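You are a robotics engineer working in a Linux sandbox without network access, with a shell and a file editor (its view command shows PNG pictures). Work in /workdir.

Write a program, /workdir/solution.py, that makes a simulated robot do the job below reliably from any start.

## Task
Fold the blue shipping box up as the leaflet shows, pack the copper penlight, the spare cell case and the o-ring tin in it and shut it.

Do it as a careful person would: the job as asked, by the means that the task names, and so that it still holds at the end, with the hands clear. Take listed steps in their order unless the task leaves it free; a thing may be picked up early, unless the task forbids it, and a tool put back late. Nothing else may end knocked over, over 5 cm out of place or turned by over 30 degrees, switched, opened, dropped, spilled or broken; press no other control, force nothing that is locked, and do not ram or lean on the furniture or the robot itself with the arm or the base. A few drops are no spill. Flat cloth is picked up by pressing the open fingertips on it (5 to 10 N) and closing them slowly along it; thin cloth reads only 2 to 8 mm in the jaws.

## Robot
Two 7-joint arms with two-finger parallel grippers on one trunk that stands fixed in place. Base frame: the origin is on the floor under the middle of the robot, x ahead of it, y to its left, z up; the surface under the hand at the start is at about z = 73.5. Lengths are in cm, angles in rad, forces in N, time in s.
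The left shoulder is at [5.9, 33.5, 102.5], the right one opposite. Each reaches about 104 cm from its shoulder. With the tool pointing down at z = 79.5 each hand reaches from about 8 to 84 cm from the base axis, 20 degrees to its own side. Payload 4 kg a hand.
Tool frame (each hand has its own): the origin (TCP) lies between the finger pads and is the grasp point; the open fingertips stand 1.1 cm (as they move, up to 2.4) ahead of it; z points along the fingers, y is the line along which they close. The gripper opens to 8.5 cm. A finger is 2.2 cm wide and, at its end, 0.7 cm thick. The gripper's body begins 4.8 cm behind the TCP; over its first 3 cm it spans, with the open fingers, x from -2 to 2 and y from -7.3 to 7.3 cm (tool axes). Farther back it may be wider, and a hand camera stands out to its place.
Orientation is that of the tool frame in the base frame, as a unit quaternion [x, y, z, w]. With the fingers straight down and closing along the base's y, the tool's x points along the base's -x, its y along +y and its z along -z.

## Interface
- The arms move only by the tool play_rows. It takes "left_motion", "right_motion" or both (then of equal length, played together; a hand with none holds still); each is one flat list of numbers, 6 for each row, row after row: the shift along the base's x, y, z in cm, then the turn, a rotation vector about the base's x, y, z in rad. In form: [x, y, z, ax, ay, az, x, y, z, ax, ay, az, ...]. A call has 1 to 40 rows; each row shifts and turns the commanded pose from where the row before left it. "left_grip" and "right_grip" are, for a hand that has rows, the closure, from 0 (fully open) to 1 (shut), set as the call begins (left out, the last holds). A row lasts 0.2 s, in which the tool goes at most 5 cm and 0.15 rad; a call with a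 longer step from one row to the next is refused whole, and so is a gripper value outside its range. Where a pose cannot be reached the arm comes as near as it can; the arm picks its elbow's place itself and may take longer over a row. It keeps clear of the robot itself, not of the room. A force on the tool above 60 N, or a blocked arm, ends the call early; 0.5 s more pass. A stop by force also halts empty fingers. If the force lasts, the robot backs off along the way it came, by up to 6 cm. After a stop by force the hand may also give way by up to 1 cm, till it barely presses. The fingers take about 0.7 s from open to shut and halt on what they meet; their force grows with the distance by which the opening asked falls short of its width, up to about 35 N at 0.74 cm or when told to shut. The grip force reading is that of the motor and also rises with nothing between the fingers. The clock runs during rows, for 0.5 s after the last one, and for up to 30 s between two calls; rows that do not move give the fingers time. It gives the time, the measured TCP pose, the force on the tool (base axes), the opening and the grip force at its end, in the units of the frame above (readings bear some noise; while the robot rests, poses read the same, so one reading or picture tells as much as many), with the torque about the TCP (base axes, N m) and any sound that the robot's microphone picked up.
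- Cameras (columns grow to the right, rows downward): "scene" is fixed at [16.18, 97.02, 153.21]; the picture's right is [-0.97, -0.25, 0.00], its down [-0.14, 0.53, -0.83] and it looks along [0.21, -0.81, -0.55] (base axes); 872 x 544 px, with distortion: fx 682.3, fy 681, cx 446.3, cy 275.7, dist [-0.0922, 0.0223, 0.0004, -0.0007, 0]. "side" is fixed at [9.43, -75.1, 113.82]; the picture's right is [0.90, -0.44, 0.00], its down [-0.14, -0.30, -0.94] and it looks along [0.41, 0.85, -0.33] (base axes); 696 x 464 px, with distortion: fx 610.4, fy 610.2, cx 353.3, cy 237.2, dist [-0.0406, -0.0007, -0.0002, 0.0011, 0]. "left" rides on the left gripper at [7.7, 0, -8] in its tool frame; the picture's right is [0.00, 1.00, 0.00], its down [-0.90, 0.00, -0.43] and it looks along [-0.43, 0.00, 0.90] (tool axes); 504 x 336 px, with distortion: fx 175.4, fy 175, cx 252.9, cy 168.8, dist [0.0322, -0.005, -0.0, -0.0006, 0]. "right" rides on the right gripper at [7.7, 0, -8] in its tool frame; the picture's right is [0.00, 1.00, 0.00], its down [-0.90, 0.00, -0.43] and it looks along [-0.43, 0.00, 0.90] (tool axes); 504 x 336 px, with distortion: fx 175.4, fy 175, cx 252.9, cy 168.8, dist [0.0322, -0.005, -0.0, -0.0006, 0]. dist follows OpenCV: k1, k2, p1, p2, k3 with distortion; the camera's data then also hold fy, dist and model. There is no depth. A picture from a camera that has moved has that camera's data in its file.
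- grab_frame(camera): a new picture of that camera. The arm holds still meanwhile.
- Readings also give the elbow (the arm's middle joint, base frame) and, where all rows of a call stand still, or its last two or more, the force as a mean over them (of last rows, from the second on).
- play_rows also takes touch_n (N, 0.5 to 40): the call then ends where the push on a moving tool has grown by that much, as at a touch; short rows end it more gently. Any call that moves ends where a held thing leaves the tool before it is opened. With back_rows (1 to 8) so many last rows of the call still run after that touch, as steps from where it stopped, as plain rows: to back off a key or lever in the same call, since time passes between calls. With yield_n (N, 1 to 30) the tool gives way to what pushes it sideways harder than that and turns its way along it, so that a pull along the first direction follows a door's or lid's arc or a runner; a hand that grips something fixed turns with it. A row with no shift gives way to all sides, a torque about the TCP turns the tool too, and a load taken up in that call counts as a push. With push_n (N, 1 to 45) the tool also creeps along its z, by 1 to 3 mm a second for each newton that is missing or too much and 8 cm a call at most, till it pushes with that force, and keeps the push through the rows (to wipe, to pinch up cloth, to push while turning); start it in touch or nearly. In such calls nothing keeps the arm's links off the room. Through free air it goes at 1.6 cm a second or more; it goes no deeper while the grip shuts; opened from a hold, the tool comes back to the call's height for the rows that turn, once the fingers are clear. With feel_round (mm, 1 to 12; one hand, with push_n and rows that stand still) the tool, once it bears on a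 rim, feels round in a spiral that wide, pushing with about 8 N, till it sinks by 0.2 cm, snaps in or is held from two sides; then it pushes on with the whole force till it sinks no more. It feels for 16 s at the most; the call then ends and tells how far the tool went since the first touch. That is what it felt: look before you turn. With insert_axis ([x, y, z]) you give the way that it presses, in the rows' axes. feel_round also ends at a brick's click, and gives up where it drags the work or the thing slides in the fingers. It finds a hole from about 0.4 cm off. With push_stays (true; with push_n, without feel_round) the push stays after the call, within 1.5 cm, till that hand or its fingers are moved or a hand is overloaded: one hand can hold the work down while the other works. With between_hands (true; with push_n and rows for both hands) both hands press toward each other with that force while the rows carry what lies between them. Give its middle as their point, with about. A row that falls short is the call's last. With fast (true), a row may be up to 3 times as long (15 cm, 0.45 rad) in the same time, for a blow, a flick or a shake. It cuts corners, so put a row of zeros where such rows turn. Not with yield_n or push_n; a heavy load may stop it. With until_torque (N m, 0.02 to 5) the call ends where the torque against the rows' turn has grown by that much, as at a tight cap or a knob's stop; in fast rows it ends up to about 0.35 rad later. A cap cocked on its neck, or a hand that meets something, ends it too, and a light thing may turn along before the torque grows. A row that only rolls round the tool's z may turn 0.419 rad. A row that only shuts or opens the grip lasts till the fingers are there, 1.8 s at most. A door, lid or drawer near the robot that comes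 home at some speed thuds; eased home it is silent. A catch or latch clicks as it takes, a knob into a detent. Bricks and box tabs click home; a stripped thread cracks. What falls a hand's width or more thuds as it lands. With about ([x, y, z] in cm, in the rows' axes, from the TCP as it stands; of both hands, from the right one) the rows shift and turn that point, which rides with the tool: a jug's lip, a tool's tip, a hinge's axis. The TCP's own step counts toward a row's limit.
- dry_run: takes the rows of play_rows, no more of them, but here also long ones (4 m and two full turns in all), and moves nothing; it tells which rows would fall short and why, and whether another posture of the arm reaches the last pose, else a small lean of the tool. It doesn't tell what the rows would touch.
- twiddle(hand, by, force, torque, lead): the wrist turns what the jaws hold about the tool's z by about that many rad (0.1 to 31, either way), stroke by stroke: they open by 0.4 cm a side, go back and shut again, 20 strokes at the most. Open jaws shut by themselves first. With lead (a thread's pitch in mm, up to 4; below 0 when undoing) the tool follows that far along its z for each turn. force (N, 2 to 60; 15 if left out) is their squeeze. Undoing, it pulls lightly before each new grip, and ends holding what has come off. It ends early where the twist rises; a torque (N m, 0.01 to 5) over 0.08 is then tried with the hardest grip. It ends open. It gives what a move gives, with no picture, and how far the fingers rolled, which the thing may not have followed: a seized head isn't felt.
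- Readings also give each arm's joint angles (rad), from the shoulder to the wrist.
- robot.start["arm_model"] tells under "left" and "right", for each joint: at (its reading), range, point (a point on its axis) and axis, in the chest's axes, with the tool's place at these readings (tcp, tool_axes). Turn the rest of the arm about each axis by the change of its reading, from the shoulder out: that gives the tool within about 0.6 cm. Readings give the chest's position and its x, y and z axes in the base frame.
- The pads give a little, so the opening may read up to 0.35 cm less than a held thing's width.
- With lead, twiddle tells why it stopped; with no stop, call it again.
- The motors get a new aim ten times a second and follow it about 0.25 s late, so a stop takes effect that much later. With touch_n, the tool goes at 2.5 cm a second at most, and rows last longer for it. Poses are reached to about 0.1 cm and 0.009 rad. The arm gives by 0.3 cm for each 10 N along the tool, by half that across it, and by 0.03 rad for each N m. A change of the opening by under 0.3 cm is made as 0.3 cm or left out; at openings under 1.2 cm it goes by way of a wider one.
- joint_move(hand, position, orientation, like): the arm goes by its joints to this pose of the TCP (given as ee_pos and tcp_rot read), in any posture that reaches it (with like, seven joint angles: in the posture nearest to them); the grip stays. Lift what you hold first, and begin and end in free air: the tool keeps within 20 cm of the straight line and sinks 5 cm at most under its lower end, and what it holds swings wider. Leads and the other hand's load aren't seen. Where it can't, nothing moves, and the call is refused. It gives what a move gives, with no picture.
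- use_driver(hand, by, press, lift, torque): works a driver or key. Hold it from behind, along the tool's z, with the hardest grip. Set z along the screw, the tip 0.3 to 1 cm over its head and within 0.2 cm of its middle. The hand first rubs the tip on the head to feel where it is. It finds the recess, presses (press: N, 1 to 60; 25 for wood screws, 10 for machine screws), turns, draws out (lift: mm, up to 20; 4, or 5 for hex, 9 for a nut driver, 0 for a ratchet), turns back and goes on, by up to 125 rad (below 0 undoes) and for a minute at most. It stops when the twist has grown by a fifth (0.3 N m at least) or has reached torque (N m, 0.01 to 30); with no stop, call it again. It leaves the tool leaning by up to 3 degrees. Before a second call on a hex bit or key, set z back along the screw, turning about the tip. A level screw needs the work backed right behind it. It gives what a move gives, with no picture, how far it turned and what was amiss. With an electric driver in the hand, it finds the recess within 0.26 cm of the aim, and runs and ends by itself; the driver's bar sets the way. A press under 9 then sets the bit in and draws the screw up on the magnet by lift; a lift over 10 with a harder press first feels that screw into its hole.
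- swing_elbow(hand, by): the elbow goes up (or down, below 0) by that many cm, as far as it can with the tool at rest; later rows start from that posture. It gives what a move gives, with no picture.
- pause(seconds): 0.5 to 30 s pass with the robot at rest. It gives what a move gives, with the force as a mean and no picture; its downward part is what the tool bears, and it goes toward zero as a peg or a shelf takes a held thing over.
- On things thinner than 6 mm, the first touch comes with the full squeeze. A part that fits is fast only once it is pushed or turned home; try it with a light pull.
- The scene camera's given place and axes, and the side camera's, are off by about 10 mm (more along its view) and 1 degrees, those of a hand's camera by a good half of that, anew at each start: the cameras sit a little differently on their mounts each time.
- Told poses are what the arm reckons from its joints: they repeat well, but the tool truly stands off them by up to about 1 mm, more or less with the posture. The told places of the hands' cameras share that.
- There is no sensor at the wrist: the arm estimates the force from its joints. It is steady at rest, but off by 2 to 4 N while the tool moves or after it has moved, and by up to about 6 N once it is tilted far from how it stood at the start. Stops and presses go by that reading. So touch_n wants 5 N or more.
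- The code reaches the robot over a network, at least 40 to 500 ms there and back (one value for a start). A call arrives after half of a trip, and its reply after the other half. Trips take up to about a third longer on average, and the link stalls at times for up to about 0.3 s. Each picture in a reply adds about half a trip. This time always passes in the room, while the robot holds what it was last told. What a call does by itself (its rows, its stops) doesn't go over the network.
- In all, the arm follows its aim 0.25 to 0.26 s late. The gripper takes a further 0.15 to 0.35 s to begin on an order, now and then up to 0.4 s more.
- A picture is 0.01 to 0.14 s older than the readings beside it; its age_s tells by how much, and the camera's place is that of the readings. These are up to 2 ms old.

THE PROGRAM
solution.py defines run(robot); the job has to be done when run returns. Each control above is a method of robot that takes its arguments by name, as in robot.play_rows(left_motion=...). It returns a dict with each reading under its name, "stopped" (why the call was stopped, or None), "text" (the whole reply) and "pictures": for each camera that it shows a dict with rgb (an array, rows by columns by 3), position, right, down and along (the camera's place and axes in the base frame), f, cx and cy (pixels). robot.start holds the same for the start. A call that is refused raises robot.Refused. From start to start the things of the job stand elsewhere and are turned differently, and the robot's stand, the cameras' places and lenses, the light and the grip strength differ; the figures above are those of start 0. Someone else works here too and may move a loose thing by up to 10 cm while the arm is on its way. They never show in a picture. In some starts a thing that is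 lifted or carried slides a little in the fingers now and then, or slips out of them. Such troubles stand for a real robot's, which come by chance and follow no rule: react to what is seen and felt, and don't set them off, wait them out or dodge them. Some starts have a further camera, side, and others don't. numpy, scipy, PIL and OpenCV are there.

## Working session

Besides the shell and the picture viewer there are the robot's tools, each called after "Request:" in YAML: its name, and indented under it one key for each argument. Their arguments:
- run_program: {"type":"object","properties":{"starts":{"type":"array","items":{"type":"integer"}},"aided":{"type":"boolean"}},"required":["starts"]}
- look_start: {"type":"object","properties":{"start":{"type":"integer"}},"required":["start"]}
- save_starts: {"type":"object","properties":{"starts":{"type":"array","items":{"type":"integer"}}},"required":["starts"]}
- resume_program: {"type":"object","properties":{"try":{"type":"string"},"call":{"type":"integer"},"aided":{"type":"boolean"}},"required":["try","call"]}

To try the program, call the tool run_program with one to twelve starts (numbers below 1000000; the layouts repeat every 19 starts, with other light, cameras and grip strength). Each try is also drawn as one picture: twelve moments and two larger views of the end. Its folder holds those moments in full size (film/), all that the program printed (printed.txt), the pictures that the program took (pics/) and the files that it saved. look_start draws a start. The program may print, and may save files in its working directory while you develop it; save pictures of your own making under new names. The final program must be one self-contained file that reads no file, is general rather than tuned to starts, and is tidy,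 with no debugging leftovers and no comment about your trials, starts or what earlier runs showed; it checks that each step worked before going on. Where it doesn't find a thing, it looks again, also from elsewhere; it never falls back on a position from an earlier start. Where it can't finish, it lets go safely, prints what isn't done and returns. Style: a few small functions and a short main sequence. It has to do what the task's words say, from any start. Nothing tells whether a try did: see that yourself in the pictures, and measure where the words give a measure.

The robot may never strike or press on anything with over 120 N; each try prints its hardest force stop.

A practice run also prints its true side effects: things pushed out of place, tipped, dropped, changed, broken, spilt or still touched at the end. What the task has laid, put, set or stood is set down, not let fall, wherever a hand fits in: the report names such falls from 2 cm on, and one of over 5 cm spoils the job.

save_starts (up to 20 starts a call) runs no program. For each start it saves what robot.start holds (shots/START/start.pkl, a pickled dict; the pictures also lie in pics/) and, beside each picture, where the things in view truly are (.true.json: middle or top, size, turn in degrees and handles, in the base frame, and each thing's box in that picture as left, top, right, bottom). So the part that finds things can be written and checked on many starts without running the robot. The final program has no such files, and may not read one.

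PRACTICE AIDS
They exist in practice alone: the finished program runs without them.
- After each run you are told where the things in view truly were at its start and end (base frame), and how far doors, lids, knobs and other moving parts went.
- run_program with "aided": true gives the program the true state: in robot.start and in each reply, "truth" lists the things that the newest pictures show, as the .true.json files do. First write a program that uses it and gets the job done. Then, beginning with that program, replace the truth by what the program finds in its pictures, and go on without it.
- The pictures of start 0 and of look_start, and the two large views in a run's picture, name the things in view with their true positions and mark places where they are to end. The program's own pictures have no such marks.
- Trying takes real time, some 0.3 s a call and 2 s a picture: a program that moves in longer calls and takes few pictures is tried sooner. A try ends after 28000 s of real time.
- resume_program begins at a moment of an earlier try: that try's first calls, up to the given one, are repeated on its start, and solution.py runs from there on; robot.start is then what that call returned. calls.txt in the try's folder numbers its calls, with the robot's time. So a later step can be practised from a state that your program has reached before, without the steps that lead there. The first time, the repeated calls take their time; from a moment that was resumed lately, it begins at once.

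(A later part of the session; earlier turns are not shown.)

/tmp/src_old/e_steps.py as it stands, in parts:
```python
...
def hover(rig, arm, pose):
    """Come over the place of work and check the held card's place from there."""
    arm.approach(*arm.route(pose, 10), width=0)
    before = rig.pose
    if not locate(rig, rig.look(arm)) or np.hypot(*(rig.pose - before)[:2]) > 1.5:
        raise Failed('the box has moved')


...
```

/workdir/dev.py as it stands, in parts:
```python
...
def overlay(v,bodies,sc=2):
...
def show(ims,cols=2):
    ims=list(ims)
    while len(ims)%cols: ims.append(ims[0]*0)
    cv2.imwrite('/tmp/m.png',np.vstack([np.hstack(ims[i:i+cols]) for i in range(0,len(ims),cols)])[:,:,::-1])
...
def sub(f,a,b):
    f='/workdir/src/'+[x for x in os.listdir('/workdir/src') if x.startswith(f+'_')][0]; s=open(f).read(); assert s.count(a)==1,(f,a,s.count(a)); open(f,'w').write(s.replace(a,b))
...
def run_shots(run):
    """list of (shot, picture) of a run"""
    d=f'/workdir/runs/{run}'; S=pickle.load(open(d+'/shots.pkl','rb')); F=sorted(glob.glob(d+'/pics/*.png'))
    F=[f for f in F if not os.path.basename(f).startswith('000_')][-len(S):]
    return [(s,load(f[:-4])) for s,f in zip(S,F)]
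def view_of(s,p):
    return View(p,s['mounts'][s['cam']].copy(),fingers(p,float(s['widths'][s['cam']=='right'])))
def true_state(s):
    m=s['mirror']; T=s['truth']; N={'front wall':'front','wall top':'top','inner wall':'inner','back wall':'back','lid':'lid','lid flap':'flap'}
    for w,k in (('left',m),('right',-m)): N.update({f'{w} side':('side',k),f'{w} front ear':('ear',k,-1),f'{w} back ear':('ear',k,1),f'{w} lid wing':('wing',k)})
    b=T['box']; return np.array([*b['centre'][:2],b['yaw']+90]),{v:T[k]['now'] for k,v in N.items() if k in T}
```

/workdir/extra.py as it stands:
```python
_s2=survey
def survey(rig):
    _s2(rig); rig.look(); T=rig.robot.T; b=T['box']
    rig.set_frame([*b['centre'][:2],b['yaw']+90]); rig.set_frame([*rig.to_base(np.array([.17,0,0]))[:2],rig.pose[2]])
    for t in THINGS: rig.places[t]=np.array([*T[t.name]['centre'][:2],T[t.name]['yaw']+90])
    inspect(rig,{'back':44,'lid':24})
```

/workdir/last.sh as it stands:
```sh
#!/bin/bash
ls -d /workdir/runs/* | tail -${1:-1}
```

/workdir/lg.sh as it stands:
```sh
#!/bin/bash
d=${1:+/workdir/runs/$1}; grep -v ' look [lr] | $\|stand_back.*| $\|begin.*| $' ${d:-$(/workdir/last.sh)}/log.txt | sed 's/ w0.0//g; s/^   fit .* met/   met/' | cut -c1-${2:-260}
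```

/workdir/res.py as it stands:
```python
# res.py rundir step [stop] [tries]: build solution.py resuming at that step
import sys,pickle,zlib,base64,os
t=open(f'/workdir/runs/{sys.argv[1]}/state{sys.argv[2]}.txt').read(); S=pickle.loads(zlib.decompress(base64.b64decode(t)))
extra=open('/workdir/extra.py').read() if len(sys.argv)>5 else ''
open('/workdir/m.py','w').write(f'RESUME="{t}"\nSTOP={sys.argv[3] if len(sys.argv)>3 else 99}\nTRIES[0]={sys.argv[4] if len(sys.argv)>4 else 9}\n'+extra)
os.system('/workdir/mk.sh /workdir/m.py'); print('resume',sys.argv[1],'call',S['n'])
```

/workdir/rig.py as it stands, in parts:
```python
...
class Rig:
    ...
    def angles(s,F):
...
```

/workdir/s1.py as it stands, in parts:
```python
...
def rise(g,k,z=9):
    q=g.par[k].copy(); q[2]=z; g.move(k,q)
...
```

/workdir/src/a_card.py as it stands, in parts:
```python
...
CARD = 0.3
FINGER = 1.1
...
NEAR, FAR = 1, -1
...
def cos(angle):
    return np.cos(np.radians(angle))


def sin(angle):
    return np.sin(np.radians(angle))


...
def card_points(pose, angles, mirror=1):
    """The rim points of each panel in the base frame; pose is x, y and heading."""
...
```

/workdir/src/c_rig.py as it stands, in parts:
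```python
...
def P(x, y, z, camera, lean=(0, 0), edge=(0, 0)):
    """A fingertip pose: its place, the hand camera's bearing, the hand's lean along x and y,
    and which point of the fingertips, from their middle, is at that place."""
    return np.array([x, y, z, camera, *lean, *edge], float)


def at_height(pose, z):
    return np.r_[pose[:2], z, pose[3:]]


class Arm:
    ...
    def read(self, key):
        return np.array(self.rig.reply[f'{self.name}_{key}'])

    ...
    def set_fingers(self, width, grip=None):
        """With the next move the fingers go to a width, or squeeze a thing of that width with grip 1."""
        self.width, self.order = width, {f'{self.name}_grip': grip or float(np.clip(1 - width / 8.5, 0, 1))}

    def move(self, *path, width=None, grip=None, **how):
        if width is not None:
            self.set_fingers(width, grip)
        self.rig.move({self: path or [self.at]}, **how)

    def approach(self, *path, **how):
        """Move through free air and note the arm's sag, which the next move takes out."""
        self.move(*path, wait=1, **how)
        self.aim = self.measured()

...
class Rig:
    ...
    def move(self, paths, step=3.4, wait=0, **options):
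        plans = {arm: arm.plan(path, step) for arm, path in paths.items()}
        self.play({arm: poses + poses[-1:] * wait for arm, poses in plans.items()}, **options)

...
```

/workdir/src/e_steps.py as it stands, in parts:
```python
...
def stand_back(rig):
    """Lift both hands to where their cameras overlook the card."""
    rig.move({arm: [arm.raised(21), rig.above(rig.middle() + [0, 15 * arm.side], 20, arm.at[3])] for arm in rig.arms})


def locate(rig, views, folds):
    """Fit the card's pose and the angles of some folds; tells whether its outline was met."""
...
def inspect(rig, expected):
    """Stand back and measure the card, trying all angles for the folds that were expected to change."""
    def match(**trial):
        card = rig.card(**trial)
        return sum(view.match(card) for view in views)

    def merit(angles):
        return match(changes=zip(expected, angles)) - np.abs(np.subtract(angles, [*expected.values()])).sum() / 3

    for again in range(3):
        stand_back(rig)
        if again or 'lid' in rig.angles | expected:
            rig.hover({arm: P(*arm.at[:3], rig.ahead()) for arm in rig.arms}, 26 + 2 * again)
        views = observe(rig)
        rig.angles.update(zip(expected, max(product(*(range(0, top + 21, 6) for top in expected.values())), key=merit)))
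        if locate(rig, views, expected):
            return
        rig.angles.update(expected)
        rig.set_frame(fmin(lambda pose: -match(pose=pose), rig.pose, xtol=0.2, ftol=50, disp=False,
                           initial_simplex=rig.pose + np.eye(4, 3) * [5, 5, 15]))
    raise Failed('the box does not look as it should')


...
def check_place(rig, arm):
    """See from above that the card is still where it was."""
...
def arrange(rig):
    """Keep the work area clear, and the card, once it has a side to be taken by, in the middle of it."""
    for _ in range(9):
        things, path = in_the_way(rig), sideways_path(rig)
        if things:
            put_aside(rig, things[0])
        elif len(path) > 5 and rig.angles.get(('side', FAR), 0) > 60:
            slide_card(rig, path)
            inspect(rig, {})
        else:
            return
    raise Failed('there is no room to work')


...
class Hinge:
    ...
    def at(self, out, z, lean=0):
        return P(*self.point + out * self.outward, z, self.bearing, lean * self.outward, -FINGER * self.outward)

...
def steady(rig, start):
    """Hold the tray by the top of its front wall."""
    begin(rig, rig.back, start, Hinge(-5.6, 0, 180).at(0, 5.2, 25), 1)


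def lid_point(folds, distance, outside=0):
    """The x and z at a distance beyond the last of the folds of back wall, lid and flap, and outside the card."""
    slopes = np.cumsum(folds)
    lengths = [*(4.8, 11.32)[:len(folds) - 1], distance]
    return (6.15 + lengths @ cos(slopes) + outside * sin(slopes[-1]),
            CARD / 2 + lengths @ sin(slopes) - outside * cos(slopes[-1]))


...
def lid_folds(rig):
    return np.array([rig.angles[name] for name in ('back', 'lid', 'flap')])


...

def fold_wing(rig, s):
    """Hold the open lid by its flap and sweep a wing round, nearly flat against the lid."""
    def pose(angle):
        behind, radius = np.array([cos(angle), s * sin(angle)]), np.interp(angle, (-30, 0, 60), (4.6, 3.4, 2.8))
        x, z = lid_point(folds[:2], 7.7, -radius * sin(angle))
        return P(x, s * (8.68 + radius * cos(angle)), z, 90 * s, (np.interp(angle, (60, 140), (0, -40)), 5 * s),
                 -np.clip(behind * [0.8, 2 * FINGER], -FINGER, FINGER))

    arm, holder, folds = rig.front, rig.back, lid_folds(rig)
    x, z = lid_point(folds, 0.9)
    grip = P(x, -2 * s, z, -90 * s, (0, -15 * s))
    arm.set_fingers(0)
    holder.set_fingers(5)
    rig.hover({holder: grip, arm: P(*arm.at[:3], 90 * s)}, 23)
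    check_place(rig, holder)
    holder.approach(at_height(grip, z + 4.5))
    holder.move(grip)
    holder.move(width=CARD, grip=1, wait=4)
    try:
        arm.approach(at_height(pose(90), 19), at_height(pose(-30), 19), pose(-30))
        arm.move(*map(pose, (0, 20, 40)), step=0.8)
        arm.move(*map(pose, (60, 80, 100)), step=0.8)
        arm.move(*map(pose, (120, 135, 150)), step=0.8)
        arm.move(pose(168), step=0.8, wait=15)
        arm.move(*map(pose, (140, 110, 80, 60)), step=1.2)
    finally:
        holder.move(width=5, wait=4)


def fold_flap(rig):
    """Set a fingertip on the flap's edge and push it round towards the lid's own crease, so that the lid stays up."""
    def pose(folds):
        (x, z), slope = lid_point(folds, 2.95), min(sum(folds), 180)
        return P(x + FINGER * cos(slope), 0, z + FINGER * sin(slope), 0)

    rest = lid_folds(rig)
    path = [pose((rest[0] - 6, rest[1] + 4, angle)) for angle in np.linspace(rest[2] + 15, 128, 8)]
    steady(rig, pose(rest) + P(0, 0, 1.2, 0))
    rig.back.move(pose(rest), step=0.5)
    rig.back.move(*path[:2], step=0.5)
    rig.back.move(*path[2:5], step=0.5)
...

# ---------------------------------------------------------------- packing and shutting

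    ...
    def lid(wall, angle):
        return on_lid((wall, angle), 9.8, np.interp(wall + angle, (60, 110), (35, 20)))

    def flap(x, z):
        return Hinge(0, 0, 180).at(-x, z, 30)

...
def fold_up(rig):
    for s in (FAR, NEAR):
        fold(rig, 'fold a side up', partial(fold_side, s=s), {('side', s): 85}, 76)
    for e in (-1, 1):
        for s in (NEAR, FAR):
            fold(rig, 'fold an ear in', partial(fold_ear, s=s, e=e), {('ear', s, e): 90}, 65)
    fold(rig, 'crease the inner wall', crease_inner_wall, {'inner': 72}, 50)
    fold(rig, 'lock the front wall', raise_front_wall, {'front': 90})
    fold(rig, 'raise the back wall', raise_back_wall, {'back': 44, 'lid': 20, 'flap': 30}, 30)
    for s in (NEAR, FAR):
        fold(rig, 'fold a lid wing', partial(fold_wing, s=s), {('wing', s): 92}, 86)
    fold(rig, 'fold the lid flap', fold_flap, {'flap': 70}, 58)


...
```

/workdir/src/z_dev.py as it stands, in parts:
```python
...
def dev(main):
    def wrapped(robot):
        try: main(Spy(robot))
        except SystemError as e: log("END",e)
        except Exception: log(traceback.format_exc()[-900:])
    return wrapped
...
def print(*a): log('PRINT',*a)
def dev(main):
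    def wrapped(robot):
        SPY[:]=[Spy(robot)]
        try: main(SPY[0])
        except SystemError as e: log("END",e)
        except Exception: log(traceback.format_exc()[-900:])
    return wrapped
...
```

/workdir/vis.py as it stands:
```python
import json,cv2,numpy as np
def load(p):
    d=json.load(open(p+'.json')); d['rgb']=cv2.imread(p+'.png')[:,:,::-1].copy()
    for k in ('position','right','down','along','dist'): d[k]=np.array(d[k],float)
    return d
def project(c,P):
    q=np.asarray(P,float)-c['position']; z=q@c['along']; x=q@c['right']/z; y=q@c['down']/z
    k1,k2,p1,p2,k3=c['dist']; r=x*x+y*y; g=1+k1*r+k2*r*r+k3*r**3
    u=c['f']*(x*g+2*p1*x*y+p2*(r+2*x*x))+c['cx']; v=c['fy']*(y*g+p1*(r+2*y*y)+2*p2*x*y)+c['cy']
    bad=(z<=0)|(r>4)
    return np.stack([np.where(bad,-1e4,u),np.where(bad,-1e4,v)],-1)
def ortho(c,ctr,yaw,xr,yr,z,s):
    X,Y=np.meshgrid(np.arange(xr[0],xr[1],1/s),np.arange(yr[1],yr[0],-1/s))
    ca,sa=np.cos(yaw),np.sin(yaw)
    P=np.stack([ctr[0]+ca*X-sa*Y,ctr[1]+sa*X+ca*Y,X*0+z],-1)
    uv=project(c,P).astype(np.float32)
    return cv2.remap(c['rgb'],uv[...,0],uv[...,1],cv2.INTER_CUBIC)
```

```bash
cd /workdir && cat > t30.py <<'E'
from dev import *
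S=run_shots('081_start56')
ims=[]
for s,p in S:
    if s['n'] in (202,203):
        v=view_of(s,p); pose,A=true_state(s); print(s['n'],pose,s['pose'],{k:A[k] for k in ('back','lid','flap',('wing',1))})
        ims.append(cv2.resize(overlay(v,card_points(pose,A,s['mirror'])),None,fx=.65,fy=.65,interpolation=cv2.INTER_AREA))
show(ims)
E
python3 t30.py; grep "fit" runs/081_start56/log.txt
```

```text
202 [46.4 -9.6 92. ] [43.52 -6.23 89.87] {'back': 35.0, 'lid': 17.2, 'flap': 39.3, ('wing', 1): 7.3}
203 [46.4 -9.6 92. ] [43.52 -6.23 89.87] {'back': 35.0, 'lid': 17.2, 'flap': 39.3, ('wing', 1): 7.3}
   fit 43.52,-6.23,89.87 91,94,84,84,85,89,45,21,40 met 0.95
   fit 46.50,-9.79,92.00 91,93,78,82,85,89,34,19,39,87 met 0.85
   fit 45.45,-10.78,90.83 90,95,83,84,86,90,32,22,37,87,96 met 0.85
   fit 44.18,-6.08,89.80 91,93,84,84,85,89,32,23,36,85,89 met 0.91
   fit 44.15,-6.00,89.72 91,94,84,84,85,90,29,23,36,84,89 met 0.90
```

View /tmp/m.png

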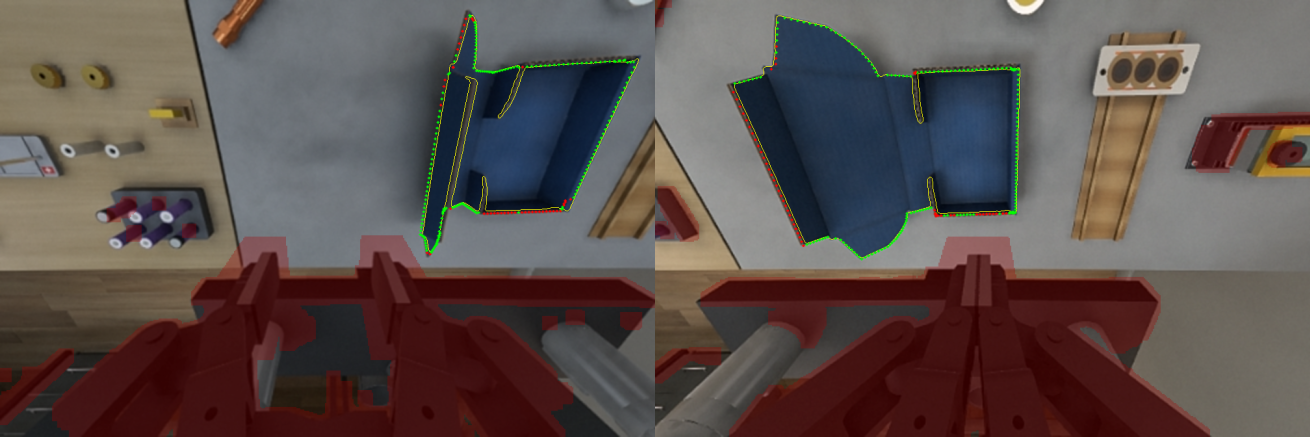

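```bash
cd /workdir && python3 - <<'E'
p='src/e_steps.py'
s=open(p).read()
s=s.replace("""        rig.angles.update(zip(expected, max(product(*(range(0, top + 21, 6) for top in expected.values())), key=merit)))
        if locate(rig, views, expected):
            return
""","""        before = rig.pose
        if measure() and (np.abs(rig.pose - before).max() < 1 or measure()):
            return
""")
s=s.replace("""    for again in range(3):
        stand_back(rig)
""","""    def measure():
        rig.angles.update(zip(expected, max(product(*(range(0, top + 21, 6) for top in expected.values())), key=merit)))
        return locate(rig, views, expected)

    for again in range(3):
        stand_back(rig)
""")
a=s.index("def fold_wing(rig, s):"); b=s.index("# ---------------------------------------------------------------- packing and shutting")
s=s[:a]+'''def fold_wing(rig, s):
    """Hold the open lid by its flap and sweep a wing round, nearly flat against the lid."""
    def pose(angle):
        radius = 3.2 / cos(min(angle, 0))
        x, z = lid_point(folds[:2], 7.9, -radius * sin(angle))
        lean, edge = np.interp(angle, (40, 90), (0, -40)), np.interp(angle, (40, 170), (-0.7, 0.7))
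        return P(x, s * (8.68 + radius * cos(angle)), z, 90 * s, (lean, 5 * s), (edge, -s * FINGER))

    arm, holder, folds = rig.front, rig.back, lid_folds(rig)
    x, z = lid_point(folds, 0.7)
    grip = P(x, 4.5 * s, z, -90 * s, (-6, -28 * s))
    arm.set_fingers(0)
    holder.set_fingers(5)
    rig.hover({holder: grip, arm: P(*arm.at[:3], 90 * s)}, 23)
    check_place(rig, holder)
    holder.approach(at_height(grip, z + 4.5))
    holder.move(grip)
    holder.move(width=CARD, grip=1, wait=4)
    try:
        arm.approach(pose(-35) + P(-10, 0, 9, 0), at_height(pose(-35), 18), pose(-35))
        arm.move(*map(pose, (0, 20, 40)), step=0.8)
        arm.move(*map(pose, (60, 80, 100)), step=0.8)
        arm.move(*map(pose, (120, 135, 150)), step=0.8)
        arm.move(pose(168), step=0.8, wait=15)
        arm.move(*map(pose, (140, 110, 80, 60)), step=1.2)
    finally:
        holder.move(width=5, wait=4)


def fold_flap(rig):
    """Set a fingertip on the flap's edge and push it round towards the lid's own crease, so that the lid stays up."""
    def pose(folds):
        (x, z), slope = lid_point(folds, 2.95), min(sum(folds), 180)
        return P(x + FINGER * cos(slope), 0, z + FINGER * sin(slope), 0)

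    rest = lid_folds(rig)
    path = [pose((rest[0] - 8, rest[1] + 5, angle)) for angle in np.linspace(rest[2] + 12, 128, 8)]
    steady(rig, pose(rest) + P(0, 0, 1.2, 0))
    rig.back.move(pose(rest) - P(0, 0, 0.4, 0), step=0.5)
    rig.back.move(*path[:2], step=0.5)
    rig.back.move(*path[2:5], step=0.5)
    rig.back.move(*path[5:], step=0.5, wait=15)
    rig.back.move(*path[:1:-1], step=1)


'''+s[b:]
s=s.replace("elif len(path) > 5 and rig.angles.get(('side', FAR), 0) > 60:","elif len(path) > 5 and rig.angles.get(('side', FAR), 0) > 60 and 'lid' not in rig.angles:")
open(p,'w').write(s)
E
python3 res.py 081_start56 10 12 1; tail -3 runs/081_start56/calls.txt
```

```text
resume 081_start56 call 185
251 673.7 s play_rows
252 673.8 s grab_frame
253 674.0 s grab_frame
```

Request:
resume_program:
  try: "081_start56"
  call: 185
  aided: true

```text
start 56: the program ran to its end; ended at 641 s after 53 calls; force stops 0; side effects: none; picture: runs/082_start56/film.png
truly, at the start (base frame, cm): blue shipping box middle [39.3, 0.1, 73.6], turned -63.0 degrees; copper penlight middle [61.5, 28.0, 74.5], turned -140.0 degrees; blue shipping box inside top [39.5, 0.2, 73.8], turned -63.0 degrees; spare cell case middle [44.8, -17.4, 74.4], turned -114.0 degrees; o-ring tin middle [63.5, -16.2, 74.4], turned 56.0 degrees; lamp thumb nut middle [46.5, -45.0, 82.3], turned -90.0 degrees; burnt board middle [55.5, -31.5, 74.9], turned -90.0 degrees; ribbed parts rest middle [45.0, -31.5, 74.1], turned -90.0 degrees; blue shipping box right side middle [44.6, -10.2, 73.6], turned to 0.0 degrees (shut 90.0, open 0.0); blue shipping box right front ear middle [36.7, -14.1, 73.6], turned to -0.0 degrees (shut 90.0, open 0.0); front frame middle [46.5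, -50.0, 81.1], turned -90.0 degrees; cover pane middle [46.5, -50.0, 80.4], turned -90.0 degrees; blue shipping box right back ear middle [52.2, -6.3, 73.6], turned to 0.0 degrees (shut 90.0, open 0.0); blue shipping box left back ear middle [41.8, 14.3, 73.6], turned to 0.0 degrees (shut 90.0, open 0.0); reflector block middle [46.5, -50.0, 79.2], turned -90.0 degrees; blue shipping box left lid wing middle [49.7, 17.1, 73.6], turned to 0.0 degrees (shut 90.0, open 0.0)
truly, at the end (base frame, cm): blue shipping box middle [43.3, -7.1, 73.6], turned 0.0 degrees; copper penlight middle [61.5, 28.0, 74.5], turned -140.0 degrees; blue shipping box inside top [43.3, -6.9, 73.8], turned 0.0 degrees; spare cell case middle [72.5, -21.5, 74.4], turned 20.0 degrees; o-ring tin middle [63.5, -16.2, 74.4], turned 56.0 degrees; blue shipping box lid flap middle [43.3, 8.6, 87.1], turned to 71.4 degrees (shut 90.0, open 0.0); blue shipping box wall top middle [43.3, -12.9, 78.5], turned to 87.7 degrees (shut 90.0, open 0.0); blue shipping box lid middle [43.3, 6.4, 80.9], turned to 20.6 degrees (shut 90.0, open 0.0); blue shipping box left lid wing middle [34.8, 5.2, 82.2], turned to 93.9 degrees (shut 90.0, open 0.0); blue shipping box right lid wing middle [51.9, 5.1, 82.2], turned to 93.7 degrees (shut 90.0, open 0.0); blue shipping box inner wall middle [43.3, -12.5, 76.1], turned to 91.5 degrees (shut 90.0, open 0.0); blue shipping box front wall middle [43.3, -13.2, 76.1], turned to 89.4 degrees (shut 90.0, open 0.0); blue shipping box right front ear middle [49.5, -12.9, 76.1], turned to 89.6 degrees (shut 90.0, open 0.0); blue shipping box left side middle [34.2, -7.0, 76.1], turned to 90.3 degrees (shut 90.0, open 0.0); blue shipping box right side middle [52.5, -7.1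, 76.1], turned to 89.3 degrees (shut 90.0, open 0.0); blue shipping box right back ear middle [49.8, -1.1, 76.1], turned to 85.9 degrees (shut 90.0, open 0.0)
truly, parts that move: blue shipping box right side turns from 90 (shut) to 0 (open) degrees: 0 at the start, 0 to 89.4 on the way, 89.3 at the end; blue shipping box right front ear turns from 90 (shut) to 0 (open) degrees: -0 at the start, -0 to 89.6 on the way, 89.6 at the end; blue shipping box right back ear turns from 90 (shut) to 0 (open) degrees: 0 at the start, 0 to 86.2 on the way, 85.9 at the end; blue shipping box left back ear turns from 90 (shut) to 0 (open) degrees: 0 at the start, 0 to 86.9 on the way, 86.5 at the end; blue shipping box left lid wing turns from 90 (shut) to 0 (open) degrees: 0 at the start, 0 to 166.2 on the way, 93.9 at the end; blue shipping box wall top turns from 90 (shut) to 0 (open) degrees: 88.3 at the start, 87.7 to 88.3 on the way, 87.7 at the end; blue shipping box inner wall turns from 90 (shut) to 0 (open) degrees: 90.9 at the start, 90.9 to 91.5 on the way, 91.5 at the end; blue shipping box front wall turns from 90 (shut) to 0 (open) degrees: 89.4 at the start, 89.4 to 90.5 on the way, 89.4 at the end
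```

```bash
cd /workdir && ./lg.sh "" 170 | grep -v 'inspect.*| $'
```

```text
== step 10 call 185 fold a lid wing
[186] 512s fold_wing f:-5.13,-0.26,25.95 F -0,-0,1 e10 | box 0.2,0.0 0 FW=89 TOP=88 IW=91 LID=21 FLAP=39 nS=90 nEf=90 fS=89 fEb=86
[187] 515s fold_wing b:14.03,4.49,23.06 F -0,0,-0 w5.0 e11 f:-5.09,-0.22,22.98 F -0,-0,0 e10 | BW=44 nEb=87
[189] 516s fold_wing b:14.04,4.51,18.98 F 0,2,1 w5.0 e12 | 
[190] 517s fold_wing b:14.09,4.57,14.51 F 2,1,1 w5.0 e12 | 
[191] 519s fold_wing b:14.08,4.43,14.51 F 2,1,1 w0.3 e12 | box -0.4,0.4 -2 FLAP=32
[192] 522s fold_wing f:14.89,11.86,9.80 F 0,0,2 e10 | 
[193] 524s fold_wing f:11.08,11.26,11.54 F 5,3,0 e10 | box -1.4,-0.2 0 tilt3 BW=40 LID=16 FLAP=37 nW=39
[194] 526s fold_wing f:9.98,8.29,12.00 F 1,5,1 e21 | box -0.5,-0.2 -1 tilt1 BW=44 LID=19 FLAP=32 nW=97
[195] 528s fold_wing f:11.37,5.94,11.34 F -0,4,2 e22 | box -0.3,0.0 -1 tilt1 LID=22 nW=149
[196] 532s fold_wing f:12.16,5.57,10.98 F -2,3,1 e21 | box -0.3,0.3 -2 nW=166
[197] 534s fold_wing f:10.33,10.30,11.83 F -0,-1,-1 e13 | nW=94
[198] 536s fold_wing b:14.09,4.48,14.58 F 1,1,1 w5.0 e12 | box -0.6,0.6 -2
[202] 0s observe look l | fEf=90
   met 0.94
   err 0.14,0.07 -0.4 nW 97/94
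   met 0.93
   err 0.15,0.07 -0.4 nW 97/94
== step 11 call 203 fold a lid wing
[204] 562s fold_wing b:25.55,0.15,25.96 F 1,1,0 w5.0 e9 | box 0.1,0.1 -0
[205] 563s fold_wing b:14.70,-4.62,23.05 F -0,-0,-2 w5.0 e2 f:-4.36,-0.71,22.97 F 0,0,1 e9 | 
[207] 565s fold_wing b:14.63,-4.49,18.67 F -0,0,-1 w5.0 e1 | 
[208] 566s fold_wing b:14.62,-4.51,14.21 F -2,-1,-1 w5.0 e1 | 
[209] 567s fold_wing b:14.64,-4.57,14.19 F -1,-1,-1 w0.3 e1 | box -0.0,-0.3 2
[210] 570s fold_wing f:15.28,-11.83,9.38 F -0,0,-0 e8 | 
[211] 572s fold_wing f:11.54,-11.06,11.30 F 5,0,-0 e9 | box -1.2,0.4 -0 tilt2 BW=40 LID=16 FLAP=36 fW=40
[212] 575s fold_wing f:10.35,-8.33,11.81 F 2,-2,1 e28 | box -0.3,0.3 1 BW=43 LID=19 FLAP=33 fW=95
[213] 576s fold_wing f:11.62,-6.06,11.19 F -1,-2,3 e28 | box -0.2,0.1 1 LID=21 fW=145
[214] 580s fold_wing f:12.52,-5.57,10.72 F -2,-2,1 e28 | box -0.0,-0.2 2 fW=166
[215] 583s fold_wing f:10.64,-10.31,11.54 F 0,1,-0 e16 | fW=94
[216] 584s fold_wing b:14.59,-4.49,14.22 F -1,-1,-1 w5.0 e1 | 
   met 0.94
   err 0.18,0.07 0.1 fW 94/94
   met 0.96
   err 0.18,0.07 0.0 LID 32/22 fW 95/94
== step 12 call 221 fold the lid flap
[222] 604s begin b:25.20,0.10,26.27 F 1,0,-1 w5.0 e7 | box 0.2,0.1 0
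   find spare cell case 72.24,-20.93,110.56 true [72.5, -21.5, 74.4] 110.0 0
[228] 617s fold_flap b:14.58,-0.02,16.91 F 1,-1,0 e9 (oth -4,3,24) | FLAP=43
[229] 618s fold_flap b:13.94,0.01,16.17 F 1,-1,1 e9 (oth -4,2,24) | LID=24 FLAP=60
[230] 620s fold_flap b:11.94,-0.00,14.33 F 2,-1,2 e9 (oth -4,3,24) | BW=32 LID=30 FLAP=95
[231] 625s fold_flap b:11.51,0.02,11.87 F 2,0,2 e9 (oth -4,2,24) | BW=29 FLAP=127
[232] 627s fold_flap b:13.16,0.03,15.66 F -1,-0,1 e9 (oth -4,2,24) | LID=21 FLAP=71
   met 0.87
   err 0.19,0.05 -0.1 LID 32/21 FLAP 63/71
END stop
```

```bash
cd /workdir; grep "fit" runs/082_start56/log.txt; cat > t30.py <<'E'
from dev import *
S=run_shots('082_start56')
ims=[]
for s,p in S:
    if s['n'] in (220,221,237,238):
        v=view_of(s,p); pose,A=true_state(s); pose[:2]+=.17*np.array([cos(pose[2]),sin(pose[2])])
        c=np.array(s['truth']['lid']['centre']); print(s['n'],pose,c,{k:A[k] for k in ('back','lid','flap',('wing',1))})
        if s['n']>230: A['back']=38
        ims.append(cv2.resize(overlay(v,card_points(pose,A,s['mirror']))[:460],None,fx=.65,fy=.65,interpolation=cv2.INTER_AREA))
show(ims)
E
python3 t30.py
```

```text
   fit 42.97,-6.94,88.40 91,93,84,84,86,90,40,24,30,97 met 0.94
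   fit 42.97,-6.95,88.41 91,93,84,84,86,90,40,25,30,97 met 0.93
   fit 43.37,-7.28,89.92 91,93,84,84,84,90,38,28,28,96,94 met 0.94
   fit 43.37,-7.28,89.97 91,93,84,84,86,90,35,32,24,96,95 met 0.96
   fit 43.35,-7.29,90.12 91,93,85,84,86,91,26,32,63,99,94 met 0.87
220 [43.3  -6.93 90.  ] [43.3  5.2 81.9] {'back': 42.0, 'lid': 21.5, 'flap': 32.0, ('wing', 1): 93.9}
221 [43.3  -6.93 90.  ] [43.3  5.2 81.9] {'back': 42.0, 'lid': 21.5, 'flap': 32.0, ('wing', 1): 93.9}
237 [43.3  -6.93 90.  ] [43.3  6.4 80.9] {'back': 28.6, 'lid': 20.6, 'flap': 71.4, ('wing', 1): 93.9}
238 [43.3  -6.93 90.  ] [43.3  6.4 80.9] {'back': 28.6, 'lid': 20.6, 'flap': 71.4, ('wing', 1): 93.9}
```

View /tmp/m.png

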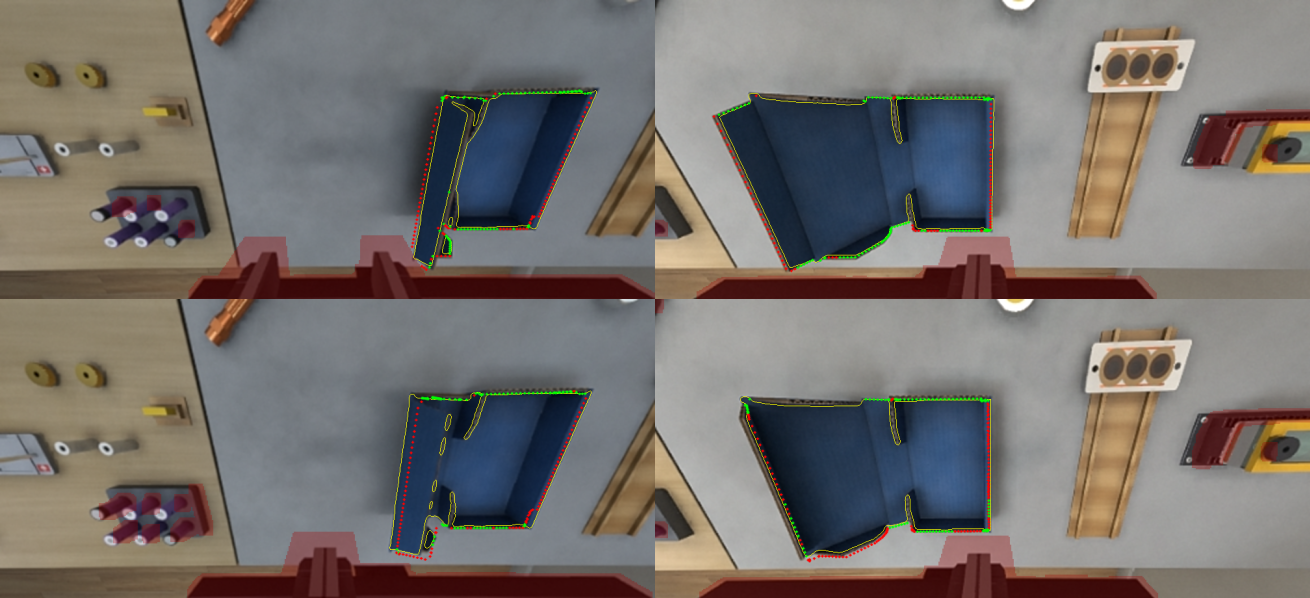

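```bash
cd /workdir && python3 - <<'E'
from dev import sub
sub('e',"""    names = [name for name in rig.angles if name not in rigid]
""","""    names = [name for name in rig.angles if name not in rigid and (name != 'lid' or name in folds)]
""")
sub('e',"(*folds, 'back', 'lid', 'flap'))","(*folds, 'back', 'flap'))")
sub('e',"np.abs(rig.pose - before).max() < 1 or","np.allclose(rig.pose, before, atol=[1, 1, 4]) or")
sub('e',"""    arm.move(*rise[:2], step=1.2)
    arm.move(*rise[2:4], step=1.2)
    arm.move(*rise[4:6], step=1.2)
    arm.move(*rise[6:], step=1.2, wait=15)
""","""    arm.move(flap.at(2.7, 1.1, 20), *rise, step=1.2, wait=15)
""")
sub('e',"""    arm.move(flap.at(2.7, 1.1, 20), step=1)
""","")
sub('e',"""        arm.move(*map(pose, (0, 20, 40)), step=0.8)
        arm.move(*map(pose, (60, 80, 100)), step=0.8)
        arm.move(*map(pose, (120, 135, 150)), step=0.8)
        arm.move(pose(168), step=0.8, wait=15)
""","""        arm.move(*map(pose, np.linspace(0, 168, 9)), step=0.8, wait=15)
""")
sub('e',"""        return P(x + FINGER * cos(slope), 0,""","""        return P(x + FINGER * cos(slope) + 0.25, 0,""")
sub('e',"(rest[0] - 8, rest[1] + 5, angle)","(rest[0] - 6, rest[1] + 8, angle)")
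sub('e',"""    rig.back.move(pose(rest) - P(0, 0, 0.4, 0), step=0.5)
    rig.back.move(*path[:2], step=0.5)
    rig.back.move(*path[2:5], step=0.5)
    rig.back.move(*path[5:], step=0.5, wait=15)
""","""    rig.back.move(pose(rest) - P(0, 0, 0.4, 0), *path, step=0.5, wait=15)
""")
E
python3 res.py 081_start56 10 99 1
```

```text
resume 081_start56 call 185
```

Request:
resume_program:
  try: "081_start56"
  call: 185
  aided: true

```text
start 56: the program ran to its end; ended at 635 s after 44 calls; force stops 0; side effects: none; picture: runs/083_start56/film.png
truly, at the start (base frame, cm): blue shipping box middle [39.3, 0.1, 73.6], turned -63.0 degrees; copper penlight middle [61.5, 28.0, 74.5], turned -140.0 degrees; blue shipping box inside top [39.5, 0.2, 73.8], turned -63.0 degrees; spare cell case middle [44.8, -17.4, 74.4], turned -114.0 degrees; o-ring tin middle [63.5, -16.2, 74.4], turned 56.0 degrees; lamp thumb nut middle [46.5, -45.0, 82.3], turned -90.0 degrees; burnt board middle [55.5, -31.5, 74.9], turned -90.0 degrees; ribbed parts rest middle [45.0, -31.5, 74.1], turned -90.0 degrees; blue shipping box right side middle [44.6, -10.2, 73.6], turned to 0.0 degrees (shut 90.0, open 0.0); blue shipping box right front ear middle [36.7, -14.1, 73.6], turned to -0.0 degrees (shut 90.0, open 0.0); front frame middle [46.5, -50.0, 81.1], turned -90.0 degrees; cover pane middle [46.5, -50.0, 80.4], turned -90.0 degrees; blue shipping box right back ear middle [52.2, -6.3, 73.6], turned to 0.0 degrees (shut 90.0, open 0.0); blue shipping box left back ear middle [41.8, 14.3, 73.6], turned to 0.0 degrees (shut 90.0, open 0.0); reflector block middle [46.5, -50.0, 79.2], turned -90.0 degrees; blue shipping box left lid wing middle [49.7,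 17.1, 73.6], turned to 0.0 degrees (shut 90.0, open 0.0)
truly, at the end (base frame, cm): blue shipping box middle [43.6, -7.0, 73.6], turned 0.0 degrees; copper penlight middle [61.5, 28.0, 74.5], turned -140.0 degrees; blue shipping box inside top [43.6, -6.8, 73.8], turned 0.0 degrees; spare cell case middle [72.5, -21.5, 74.4], turned 20.0 degrees; o-ring tin middle [63.5, -16.2, 74.4], turned 56.0 degrees; blue shipping box lid flap middle [43.5, 8.3, 87.5], turned to 66.6 degrees (shut 90.0, open 0.0); blue shipping box wall top middle [43.6, -12.9, 78.5], turned to 87.5 degrees (shut 90.0, open 0.0); blue shipping box lid middle [43.5, 6.2, 81.1], turned to 20.8 degrees (shut 90.0, open 0.0); blue shipping box right lid wing middle [52.2, 4.9, 82.3], turned to 93.1 degrees (shut 90.0, open 0.0); blue shipping box left lid wing middle [34.9, 4.9, 82.3], turned to 92.6 degrees (shut 90.0, open 0.0); blue shipping box inner wall middle [43.6, -12.5, 76.1], turned to 91.6 degrees (shut 90.0, open 0.0); blue shipping box front wall middle [43.6, -13.2, 76.1], turned to 89.4 degrees (shut 90.0, open 0.0); blue shipping box right front ear middle [49.8, -12.8, 76.1], turned to 89.6 degrees (shut 90.0, open 0.0); blue shipping box left side middle [34.4, -7.0, 76.1], turned to 90.3 degrees (shut 90.0, open 0.0); blue shipping box right side middle [52.7, -7.0, 76.1], turned to 89.3 degrees (shut 90.0, open 0.0); blue shipping box right back ear middle [50.0, -1.0, 76.1], turned to 85.9 degrees (shut 90.0, open 0.0)
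truly, parts that move: blue shipping box right side turns from 90 (shut) to 0 (open) degrees: 0 at the start, 0 to 89.4 on the way, 89.3 at the end; blue shipping box right front ear turns from 90 (shut) to 0 (open) degrees: -0 at the start, -0 to 89.6 on the way, 89.6 at the end; blue shipping box right back ear turns from 90 (shut) to 0 (open) degrees: 0 at the start, 0 to 86.2 on the way, 85.9 at the end; blue shipping box left back ear turns from 90 (shut) to 0 (open) degrees: 0 at the start, 0 to 86.9 on the way, 86.5 at the end; blue shipping box left lid wing turns from 90 (shut) to 0 (open) degrees: 0 at the start, 0 to 163.9 on the way, 92.6 at the end; blue shipping box lid flap turns from 90 (shut) to 0 (open) degrees: 39.3 at the start, 30.7 to 118.7 on the way, 66.6 at the end; blue shipping box wall top turns from 90 (shut) to 0 (open) degrees: 88 at the start, 87.5 to 88 on the way, 87.5 at the end; blue shipping box lid turns from 90 (shut) to 0 (open) degrees: 21.3 at the start, 19.8 to 30.1 on the way, 20.8 at the end
```

```bash
cd /workdir && grep 'fit\|err\|== \|PRINT\|END\|fold_flap\|shut\|!!\|W=' $(./last.sh)/log.txt | sed 's/ w0.0//g' | cut -c1-150
```

```text
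== step 10 call 185 fold a lid wing
[186] 512s fold_wing f:-5.09,-0.24,25.97 F 0,0,1 e10 | box 0.2,0.0 0 FW=89 TOP=88 IW=91 LID=21 FLAP=39 nS=90 fS=89 fEf=90 fEb=86
[187] 515s fold_wing b:14.05,4.48,23.10 F 0,1,0 w5.0 e11 f:-5.21,-0.18,23.00 F 0,0,1 e10 | BW=44 nEb=87
[193] 530s fold_wing f:12.10,5.53,10.97 F -2,4,2 e21 | box -0.2,0.1 -1 nW=164
[194] 532s fold_wing f:10.24,10.13,11.85 F 1,0,0 e13 | box -0.3,0.4 -2 nW=93
[195] 534s fold_wing b:14.05,4.51,14.54 F 2,1,0 w5.0 e12 | box -0.6,0.4 -2 BW=42
   fit 43.16,-6.98,88.45 91,93,84,84,86,89,42,33,96 met 0.88
   err 0.18,0.07 -0.4 nW 96/93
== step 11 call 200 fold a lid wing
[208] 576s fold_wing f:12.58,-5.55,10.80 F -1,-2,2 e28 | fW=165
[209] 579s fold_wing f:10.63,-10.28,11.70 F 0,2,0 e16 | fW=93
   fit 43.59,-7.25,90.00 91,94,84,84,85,90,42,33,97,95 met 0.95
   err 0.15,0.09 0.0 fW 95/93
== step 12 call 215 fold the lid flap
[222] 618s fold_flap b:11.10,0.01,12.63 F 1,0,0 e9 (oth -3,1,23) | BW=31 LID=30 FLAP=119
[223] 620s fold_flap b:12.27,-0.01,16.23 F 1,-1,-1 e9 (oth -3,1,23) | LID=21 FLAP=67
   fit 43.61,-7.22,90.07 91,93,85,84,85,90,43,53,108,90 met 0.73
   err 0.22,0.01 -0.1 BW 43/31 FLAP 53/67
END no more tries
```

```bash
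cd /workdir && python3 - <<'E'
from dev import sub
sub('e',"{('wing', s): 92}, 86)","{('wing', s): 92, 'back': 42}, 86)")
sub('e',"{'flap': 70}, 58)","{'flap': 70, 'back': 38}, 56)")
sub('e',"(*folds, 'back', 'flap'))","(*folds, 'flap'))")
sub('e',"np.linspace(rest[2] + 12, 128, 8)","np.linspace(rest[2] + 12, 132, 8)")
E
cat > t31.py <<'E'
from dev import *
import sys
run=sys.argv[1]; n=int(sys.argv[2])
S=[(s,p) for s,p in run_shots(run) if s['n'] in (n-1,n)]
views=[view_of(s,p) for s,p in S]; s=S[-1][0]
class R(Rig):
    def __init__(r): r.arms=[None,None]; r.heard='click'; r.angles=dict(s['angles']); r.mirror=s['mirror']; r.set_frame(s['pose'])
    def set_frame(r,pose,m=None): r.pose=np.array(pose,float)
    def hover(r,*a): pass
rig=R(); rig.arms=[]
if len(sys.argv)>4: rig.angles.update(eval(sys.argv[4]))
import dev
dev.stand_back=lambda r:0; dev.observe=lambda r:views
f0=dev.fit_outline
def f(*a):
    v,q=f0(*a); print('fit',v.round(),round(q,2)); return v,q
dev.fit_outline=f
t=time.time(); dev.inspect(rig,eval(sys.argv[3])); print({k:round(rig.angles[k]) for k in ('back','lid','flap')},round(time.time()-t,1),'s')
E
python3 t31.py 083_start56 229 "{'flap':70,'back':38}"; python3 t31.py 082_start56 238 "{'flap':70,'back':38}" "{'lid':21}"; python3 t31.py 081_start56 203 "{('wing',1):92,'back':42}"; python3 t31.py 081_start56 185 "{'back':44,'lid':20,'flap':36}"
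```

```text
fit [44. -7. 90. 91. 93. 85. 85. 85. 90. 35. 67. 96. 94.] 0.97
{'back': 35, 'lid': 21, 'flap': 67} 1.3 s
fit [43. -7. 90. 91. 93. 84. 84. 85. 89. 33. 72. 98. 94.] 0.97
{'back': 33, 'lid': 21, 'flap': 72} 1.3 s
fit [ 46. -10.  92.  91.  93.  82.  83.  85.  89.  32.  37.  95.] 0.83
fit [ 46. -10.  92.  91.  93.  82.  83.  85.  89.  32.  37.   7.] 0.92
{'back': 32, 'lid': 21, 'flap': 37} 3.5 s
fit [44. -6. 90. 91. 94. 84. 84. 85. 89. 45. 21. 40.] 0.95
{'back': 45, 'lid': 21, 'flap': 40} 5.5 s
```

```bash
cd /workdir && sed -i "s/{'back': 44, 'lid': 20, 'flap': 30}/{'back': 44, 'lid': 20, 'flap': 36}/" src/e_steps.py; python3 res.py 081_start56 10 99 2
```

```text
resume 081_start56 call 185
```

Request:
resume_program:
  try: "081_start56"
  call: 185
  aided: true

```text
start 56: the program ran to its end; ended at 831 s after 138 calls; force stops 0; side effects: none; picture: runs/084_start56/film.png
truly, at the start (base frame, cm): blue shipping box middle [39.3, 0.1, 73.6], turned -63.0 degrees; copper penlight middle [61.5, 28.0, 74.5], turned -140.0 degrees; blue shipping box inside top [39.5, 0.2, 73.8], turned -63.0 degrees; spare cell case middle [44.8, -17.4, 74.4], turned -114.0 degrees; o-ring tin middle [63.5, -16.2, 74.4], turned 56.0 degrees; lamp thumb nut middle [46.5, -45.0, 82.3], turned -90.0 degrees; burnt board middle [55.5, -31.5, 74.9], turned -90.0 degrees; ribbed parts rest middle [45.0, -31.5, 74.1], turned -90.0 degrees; blue shipping box right side middle [44.6, -10.2, 73.6], turned to 0.0 degrees (shut 90.0, open 0.0); blue shipping box right front ear middle [36.7, -14.1, 73.6], turned to -0.0 degrees (shut 90.0, open 0.0); front frame middle [46.5, -50.0, 81.1], turned -90.0 degrees; cover pane middle [46.5, -50.0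, 80.4], turned -90.0 degrees; blue shipping box right back ear middle [52.2, -6.3, 73.6], turned to 0.0 degrees (shut 90.0, open 0.0); blue shipping box left back ear middle [41.8, 14.3, 73.6], turned to 0.0 degrees (shut 90.0, open 0.0); reflector block middle [46.5, -50.0, 79.2], turned -90.0 degrees; blue shipping box left lid wing middle [49.7, 17.1, 73.6], turned to 0.0 degrees (shut 90.0, open 0.0)
truly, at the end (base frame, cm): blue shipping box middle [43.4, -7.5, 73.6], turned -1.0 degrees; blue shipping box inside top [43.4, -7.3, 73.8], turned -1.0 degrees; spare cell case middle [40.1, -8.8, 74.7], turned -90.0 degrees; o-ring tin middle [48.3, -8.0, 74.7], turned -5.0 degrees; blue shipping box wall top middle [43.3, -13.3, 78.5], turned to 87.4 degrees (shut 90.0, open 0.0); blue shipping box lid middle [43.4, -6.8, 78.3], turned to 94.0 degrees (shut 90.0, open 0.0); blue shipping box lid flap middle [43.3, -12.5, 76.2], turned to 85.7 degrees (shut 90.0, open 0.0); blue shipping box inner wall middle [43.3, -13.0, 76.1], turned to 91.8 degrees (shut 90.0, open 0.0); blue shipping box front wall middle [43.3, -13.7, 76.1], turned to 89.4 degrees (shut 90.0, open 0.0); blue shipping box right lid wing middle [52.0, -7.1, 76.5], turned to 93.0 degrees (shut 90.0, open 0.0); blue shipping box left lid wing middle [34.8, -6.9, 76.5], turned to 93.7 degrees (shut 90.0, open 0.0); blue shipping box right side middle [52.5, -7.6, 76.1], turned to 89.6 degrees (shut 90.0, open 0.0); blue shipping box left side middle [34.2, -7.4, 76.1], turned to 90.2 degrees (shut 90.0, open 0.0); blue shipping box back wall middle [43.5, -1.2, 76.1], turned to 87.5 degrees (shut 90.0, open 0.0); blue shipping box right back ear middle [49.9, -1.7, 76.1], turned to 89.4 degrees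 (shut 90.0, open 0.0); blue shipping box left back ear middle [37.0, -1.5, 76.0], turned to 89.4 degrees (shut 90.0, open 0.0)
truly, parts that move: blue shipping box right side turns from 90 (shut) to 0 (open) degrees: 0 at the start, 0 to 89.6 on the way, 89.6 at the end; blue shipping box right front ear turns from 90 (shut) to 0 (open) degrees: -0 at the start, -0 to 89.6 on the way, 89.6 at the end; blue shipping box right back ear turns from 90 (shut) to 0 (open) degrees: 0 at the start, 0 to 90.1 on the way, 89.4 at the end; blue shipping box left back ear turns from 90 (shut) to 0 (open) degrees: 0 at the start, 0 to 90 on the way, 89.4 at the end; blue shipping box left lid wing turns from 90 (shut) to 0 (open) degrees: 0 at the start, 0 to 165.8 on the way, 93.7 at the end; blue shipping box lid flap turns from 90 (shut) to 0 (open) degrees: 39.3 at the start, 30.3 to 123.8 on the way, 85.7 at the end; blue shipping box wall top turns from 90 (shut) to 0 (open) degrees: 88 at the start, 87.4 to 88 on the way, 87.4 at the end; blue shipping box lid turns from 90 (shut) to 0 (open) degrees: 21.3 at the start, 19.8 to 94 on the way, 94 at the end
```

```bash
cd /workdir && grep 'fit\|== \|PRINT\|END\|fold_flap\|s shut\|!!' $(./last.sh)/log.txt | sed 's/ w0.0//g' | cut -c1-130
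```

```text
== step 10 call 185 fold a lid wing
   fit 43.12,-6.96,88.49 92,93,84,83,86,88,42,35,96 met 0.90
== step 11 call 200 fold a lid wing
   fit 43.31,-7.05,89.59 91,93,85,84,85,90,42,33,98,94 met 0.95
== step 12 call 215 fold the lid flap
[222] 624s fold_flap b:11.16,0.06,12.37 F 2,-0,3 e9 (oth -2,1,25) | BW=31 LID=32 FLAP=124
[223] 626s fold_flap b:12.24,-0.01,16.05 F -0,0,0 e9 (oth -2,1,25) | LID=21 FLAP=70
   fit 43.32,-7.01,89.61 91,93,84,84,85,90,36,71,98,94 met 0.96
== step 13 call 229 pack the copper penlight
   fit 43.31,-7.04,89.67 91,94,84,84,85,89,36,70,98,93 met 0.96
== step 14 call 253 pack the spare cell case
   fit 43.26,-7.48,89.76 91,94,84,84,85,90,36,70,98,93 met 0.97
== step 15 call 280 pack the o-ring tin
   fit 43.29,-7.60,89.37 91,94,84,84,86,90,37,70,98,94 met 0.96
== step 16 call 300 shut the lid
[307] 775s shut b:18.75,0.05,7.36 F 1,1,0 e26 (oth -3,2,26) | 
[308] 780s shut b:-2.16,-0.03,9.52 F 3,1,6 e11 (oth -4,2,26) | BW=90 LID=62 nEb=90 fEb=90
[309] 784s shut (oth 4,2,7) f:-4.50,-0.07,6.20 F -4,-0,0 e25 | FLAP=107
[310] 785s shut b:-2.65,-0.06,8.43 F 2,0,4 e12 | LID=69 FLAP=109
[311] 786s shut f:-4.84,-0.10,6.17 F -1,1,2 e25 | FLAP=100
[312] 787s shut b:-3.12,-0.10,7.16 F 3,0,5 e12 | LID=80 FLAP=97
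[313] 789s shut f:-8.95,-0.08,6.25 F 2,1,1 e26 | 
[314] 797s shut b:-3.66,-0.12,5.33 F 5,3,20 e12 | LID=93 FLAP=88
[315] 806s shut b:-3.71,-0.14,5.33 F 4,3,19 e12 | 
[316] 812s shut b:-3.73,-0.14,5.33 F 4,3,19 e12 | 
[317] 816s shut b:-3.62,-0.11,6.53 F 0,-1,0 e12 | BW=88
   fit 43.60,-7.71,89.06 95,91,85,83,86,90,85,87,77,96,94 met 0.92
```

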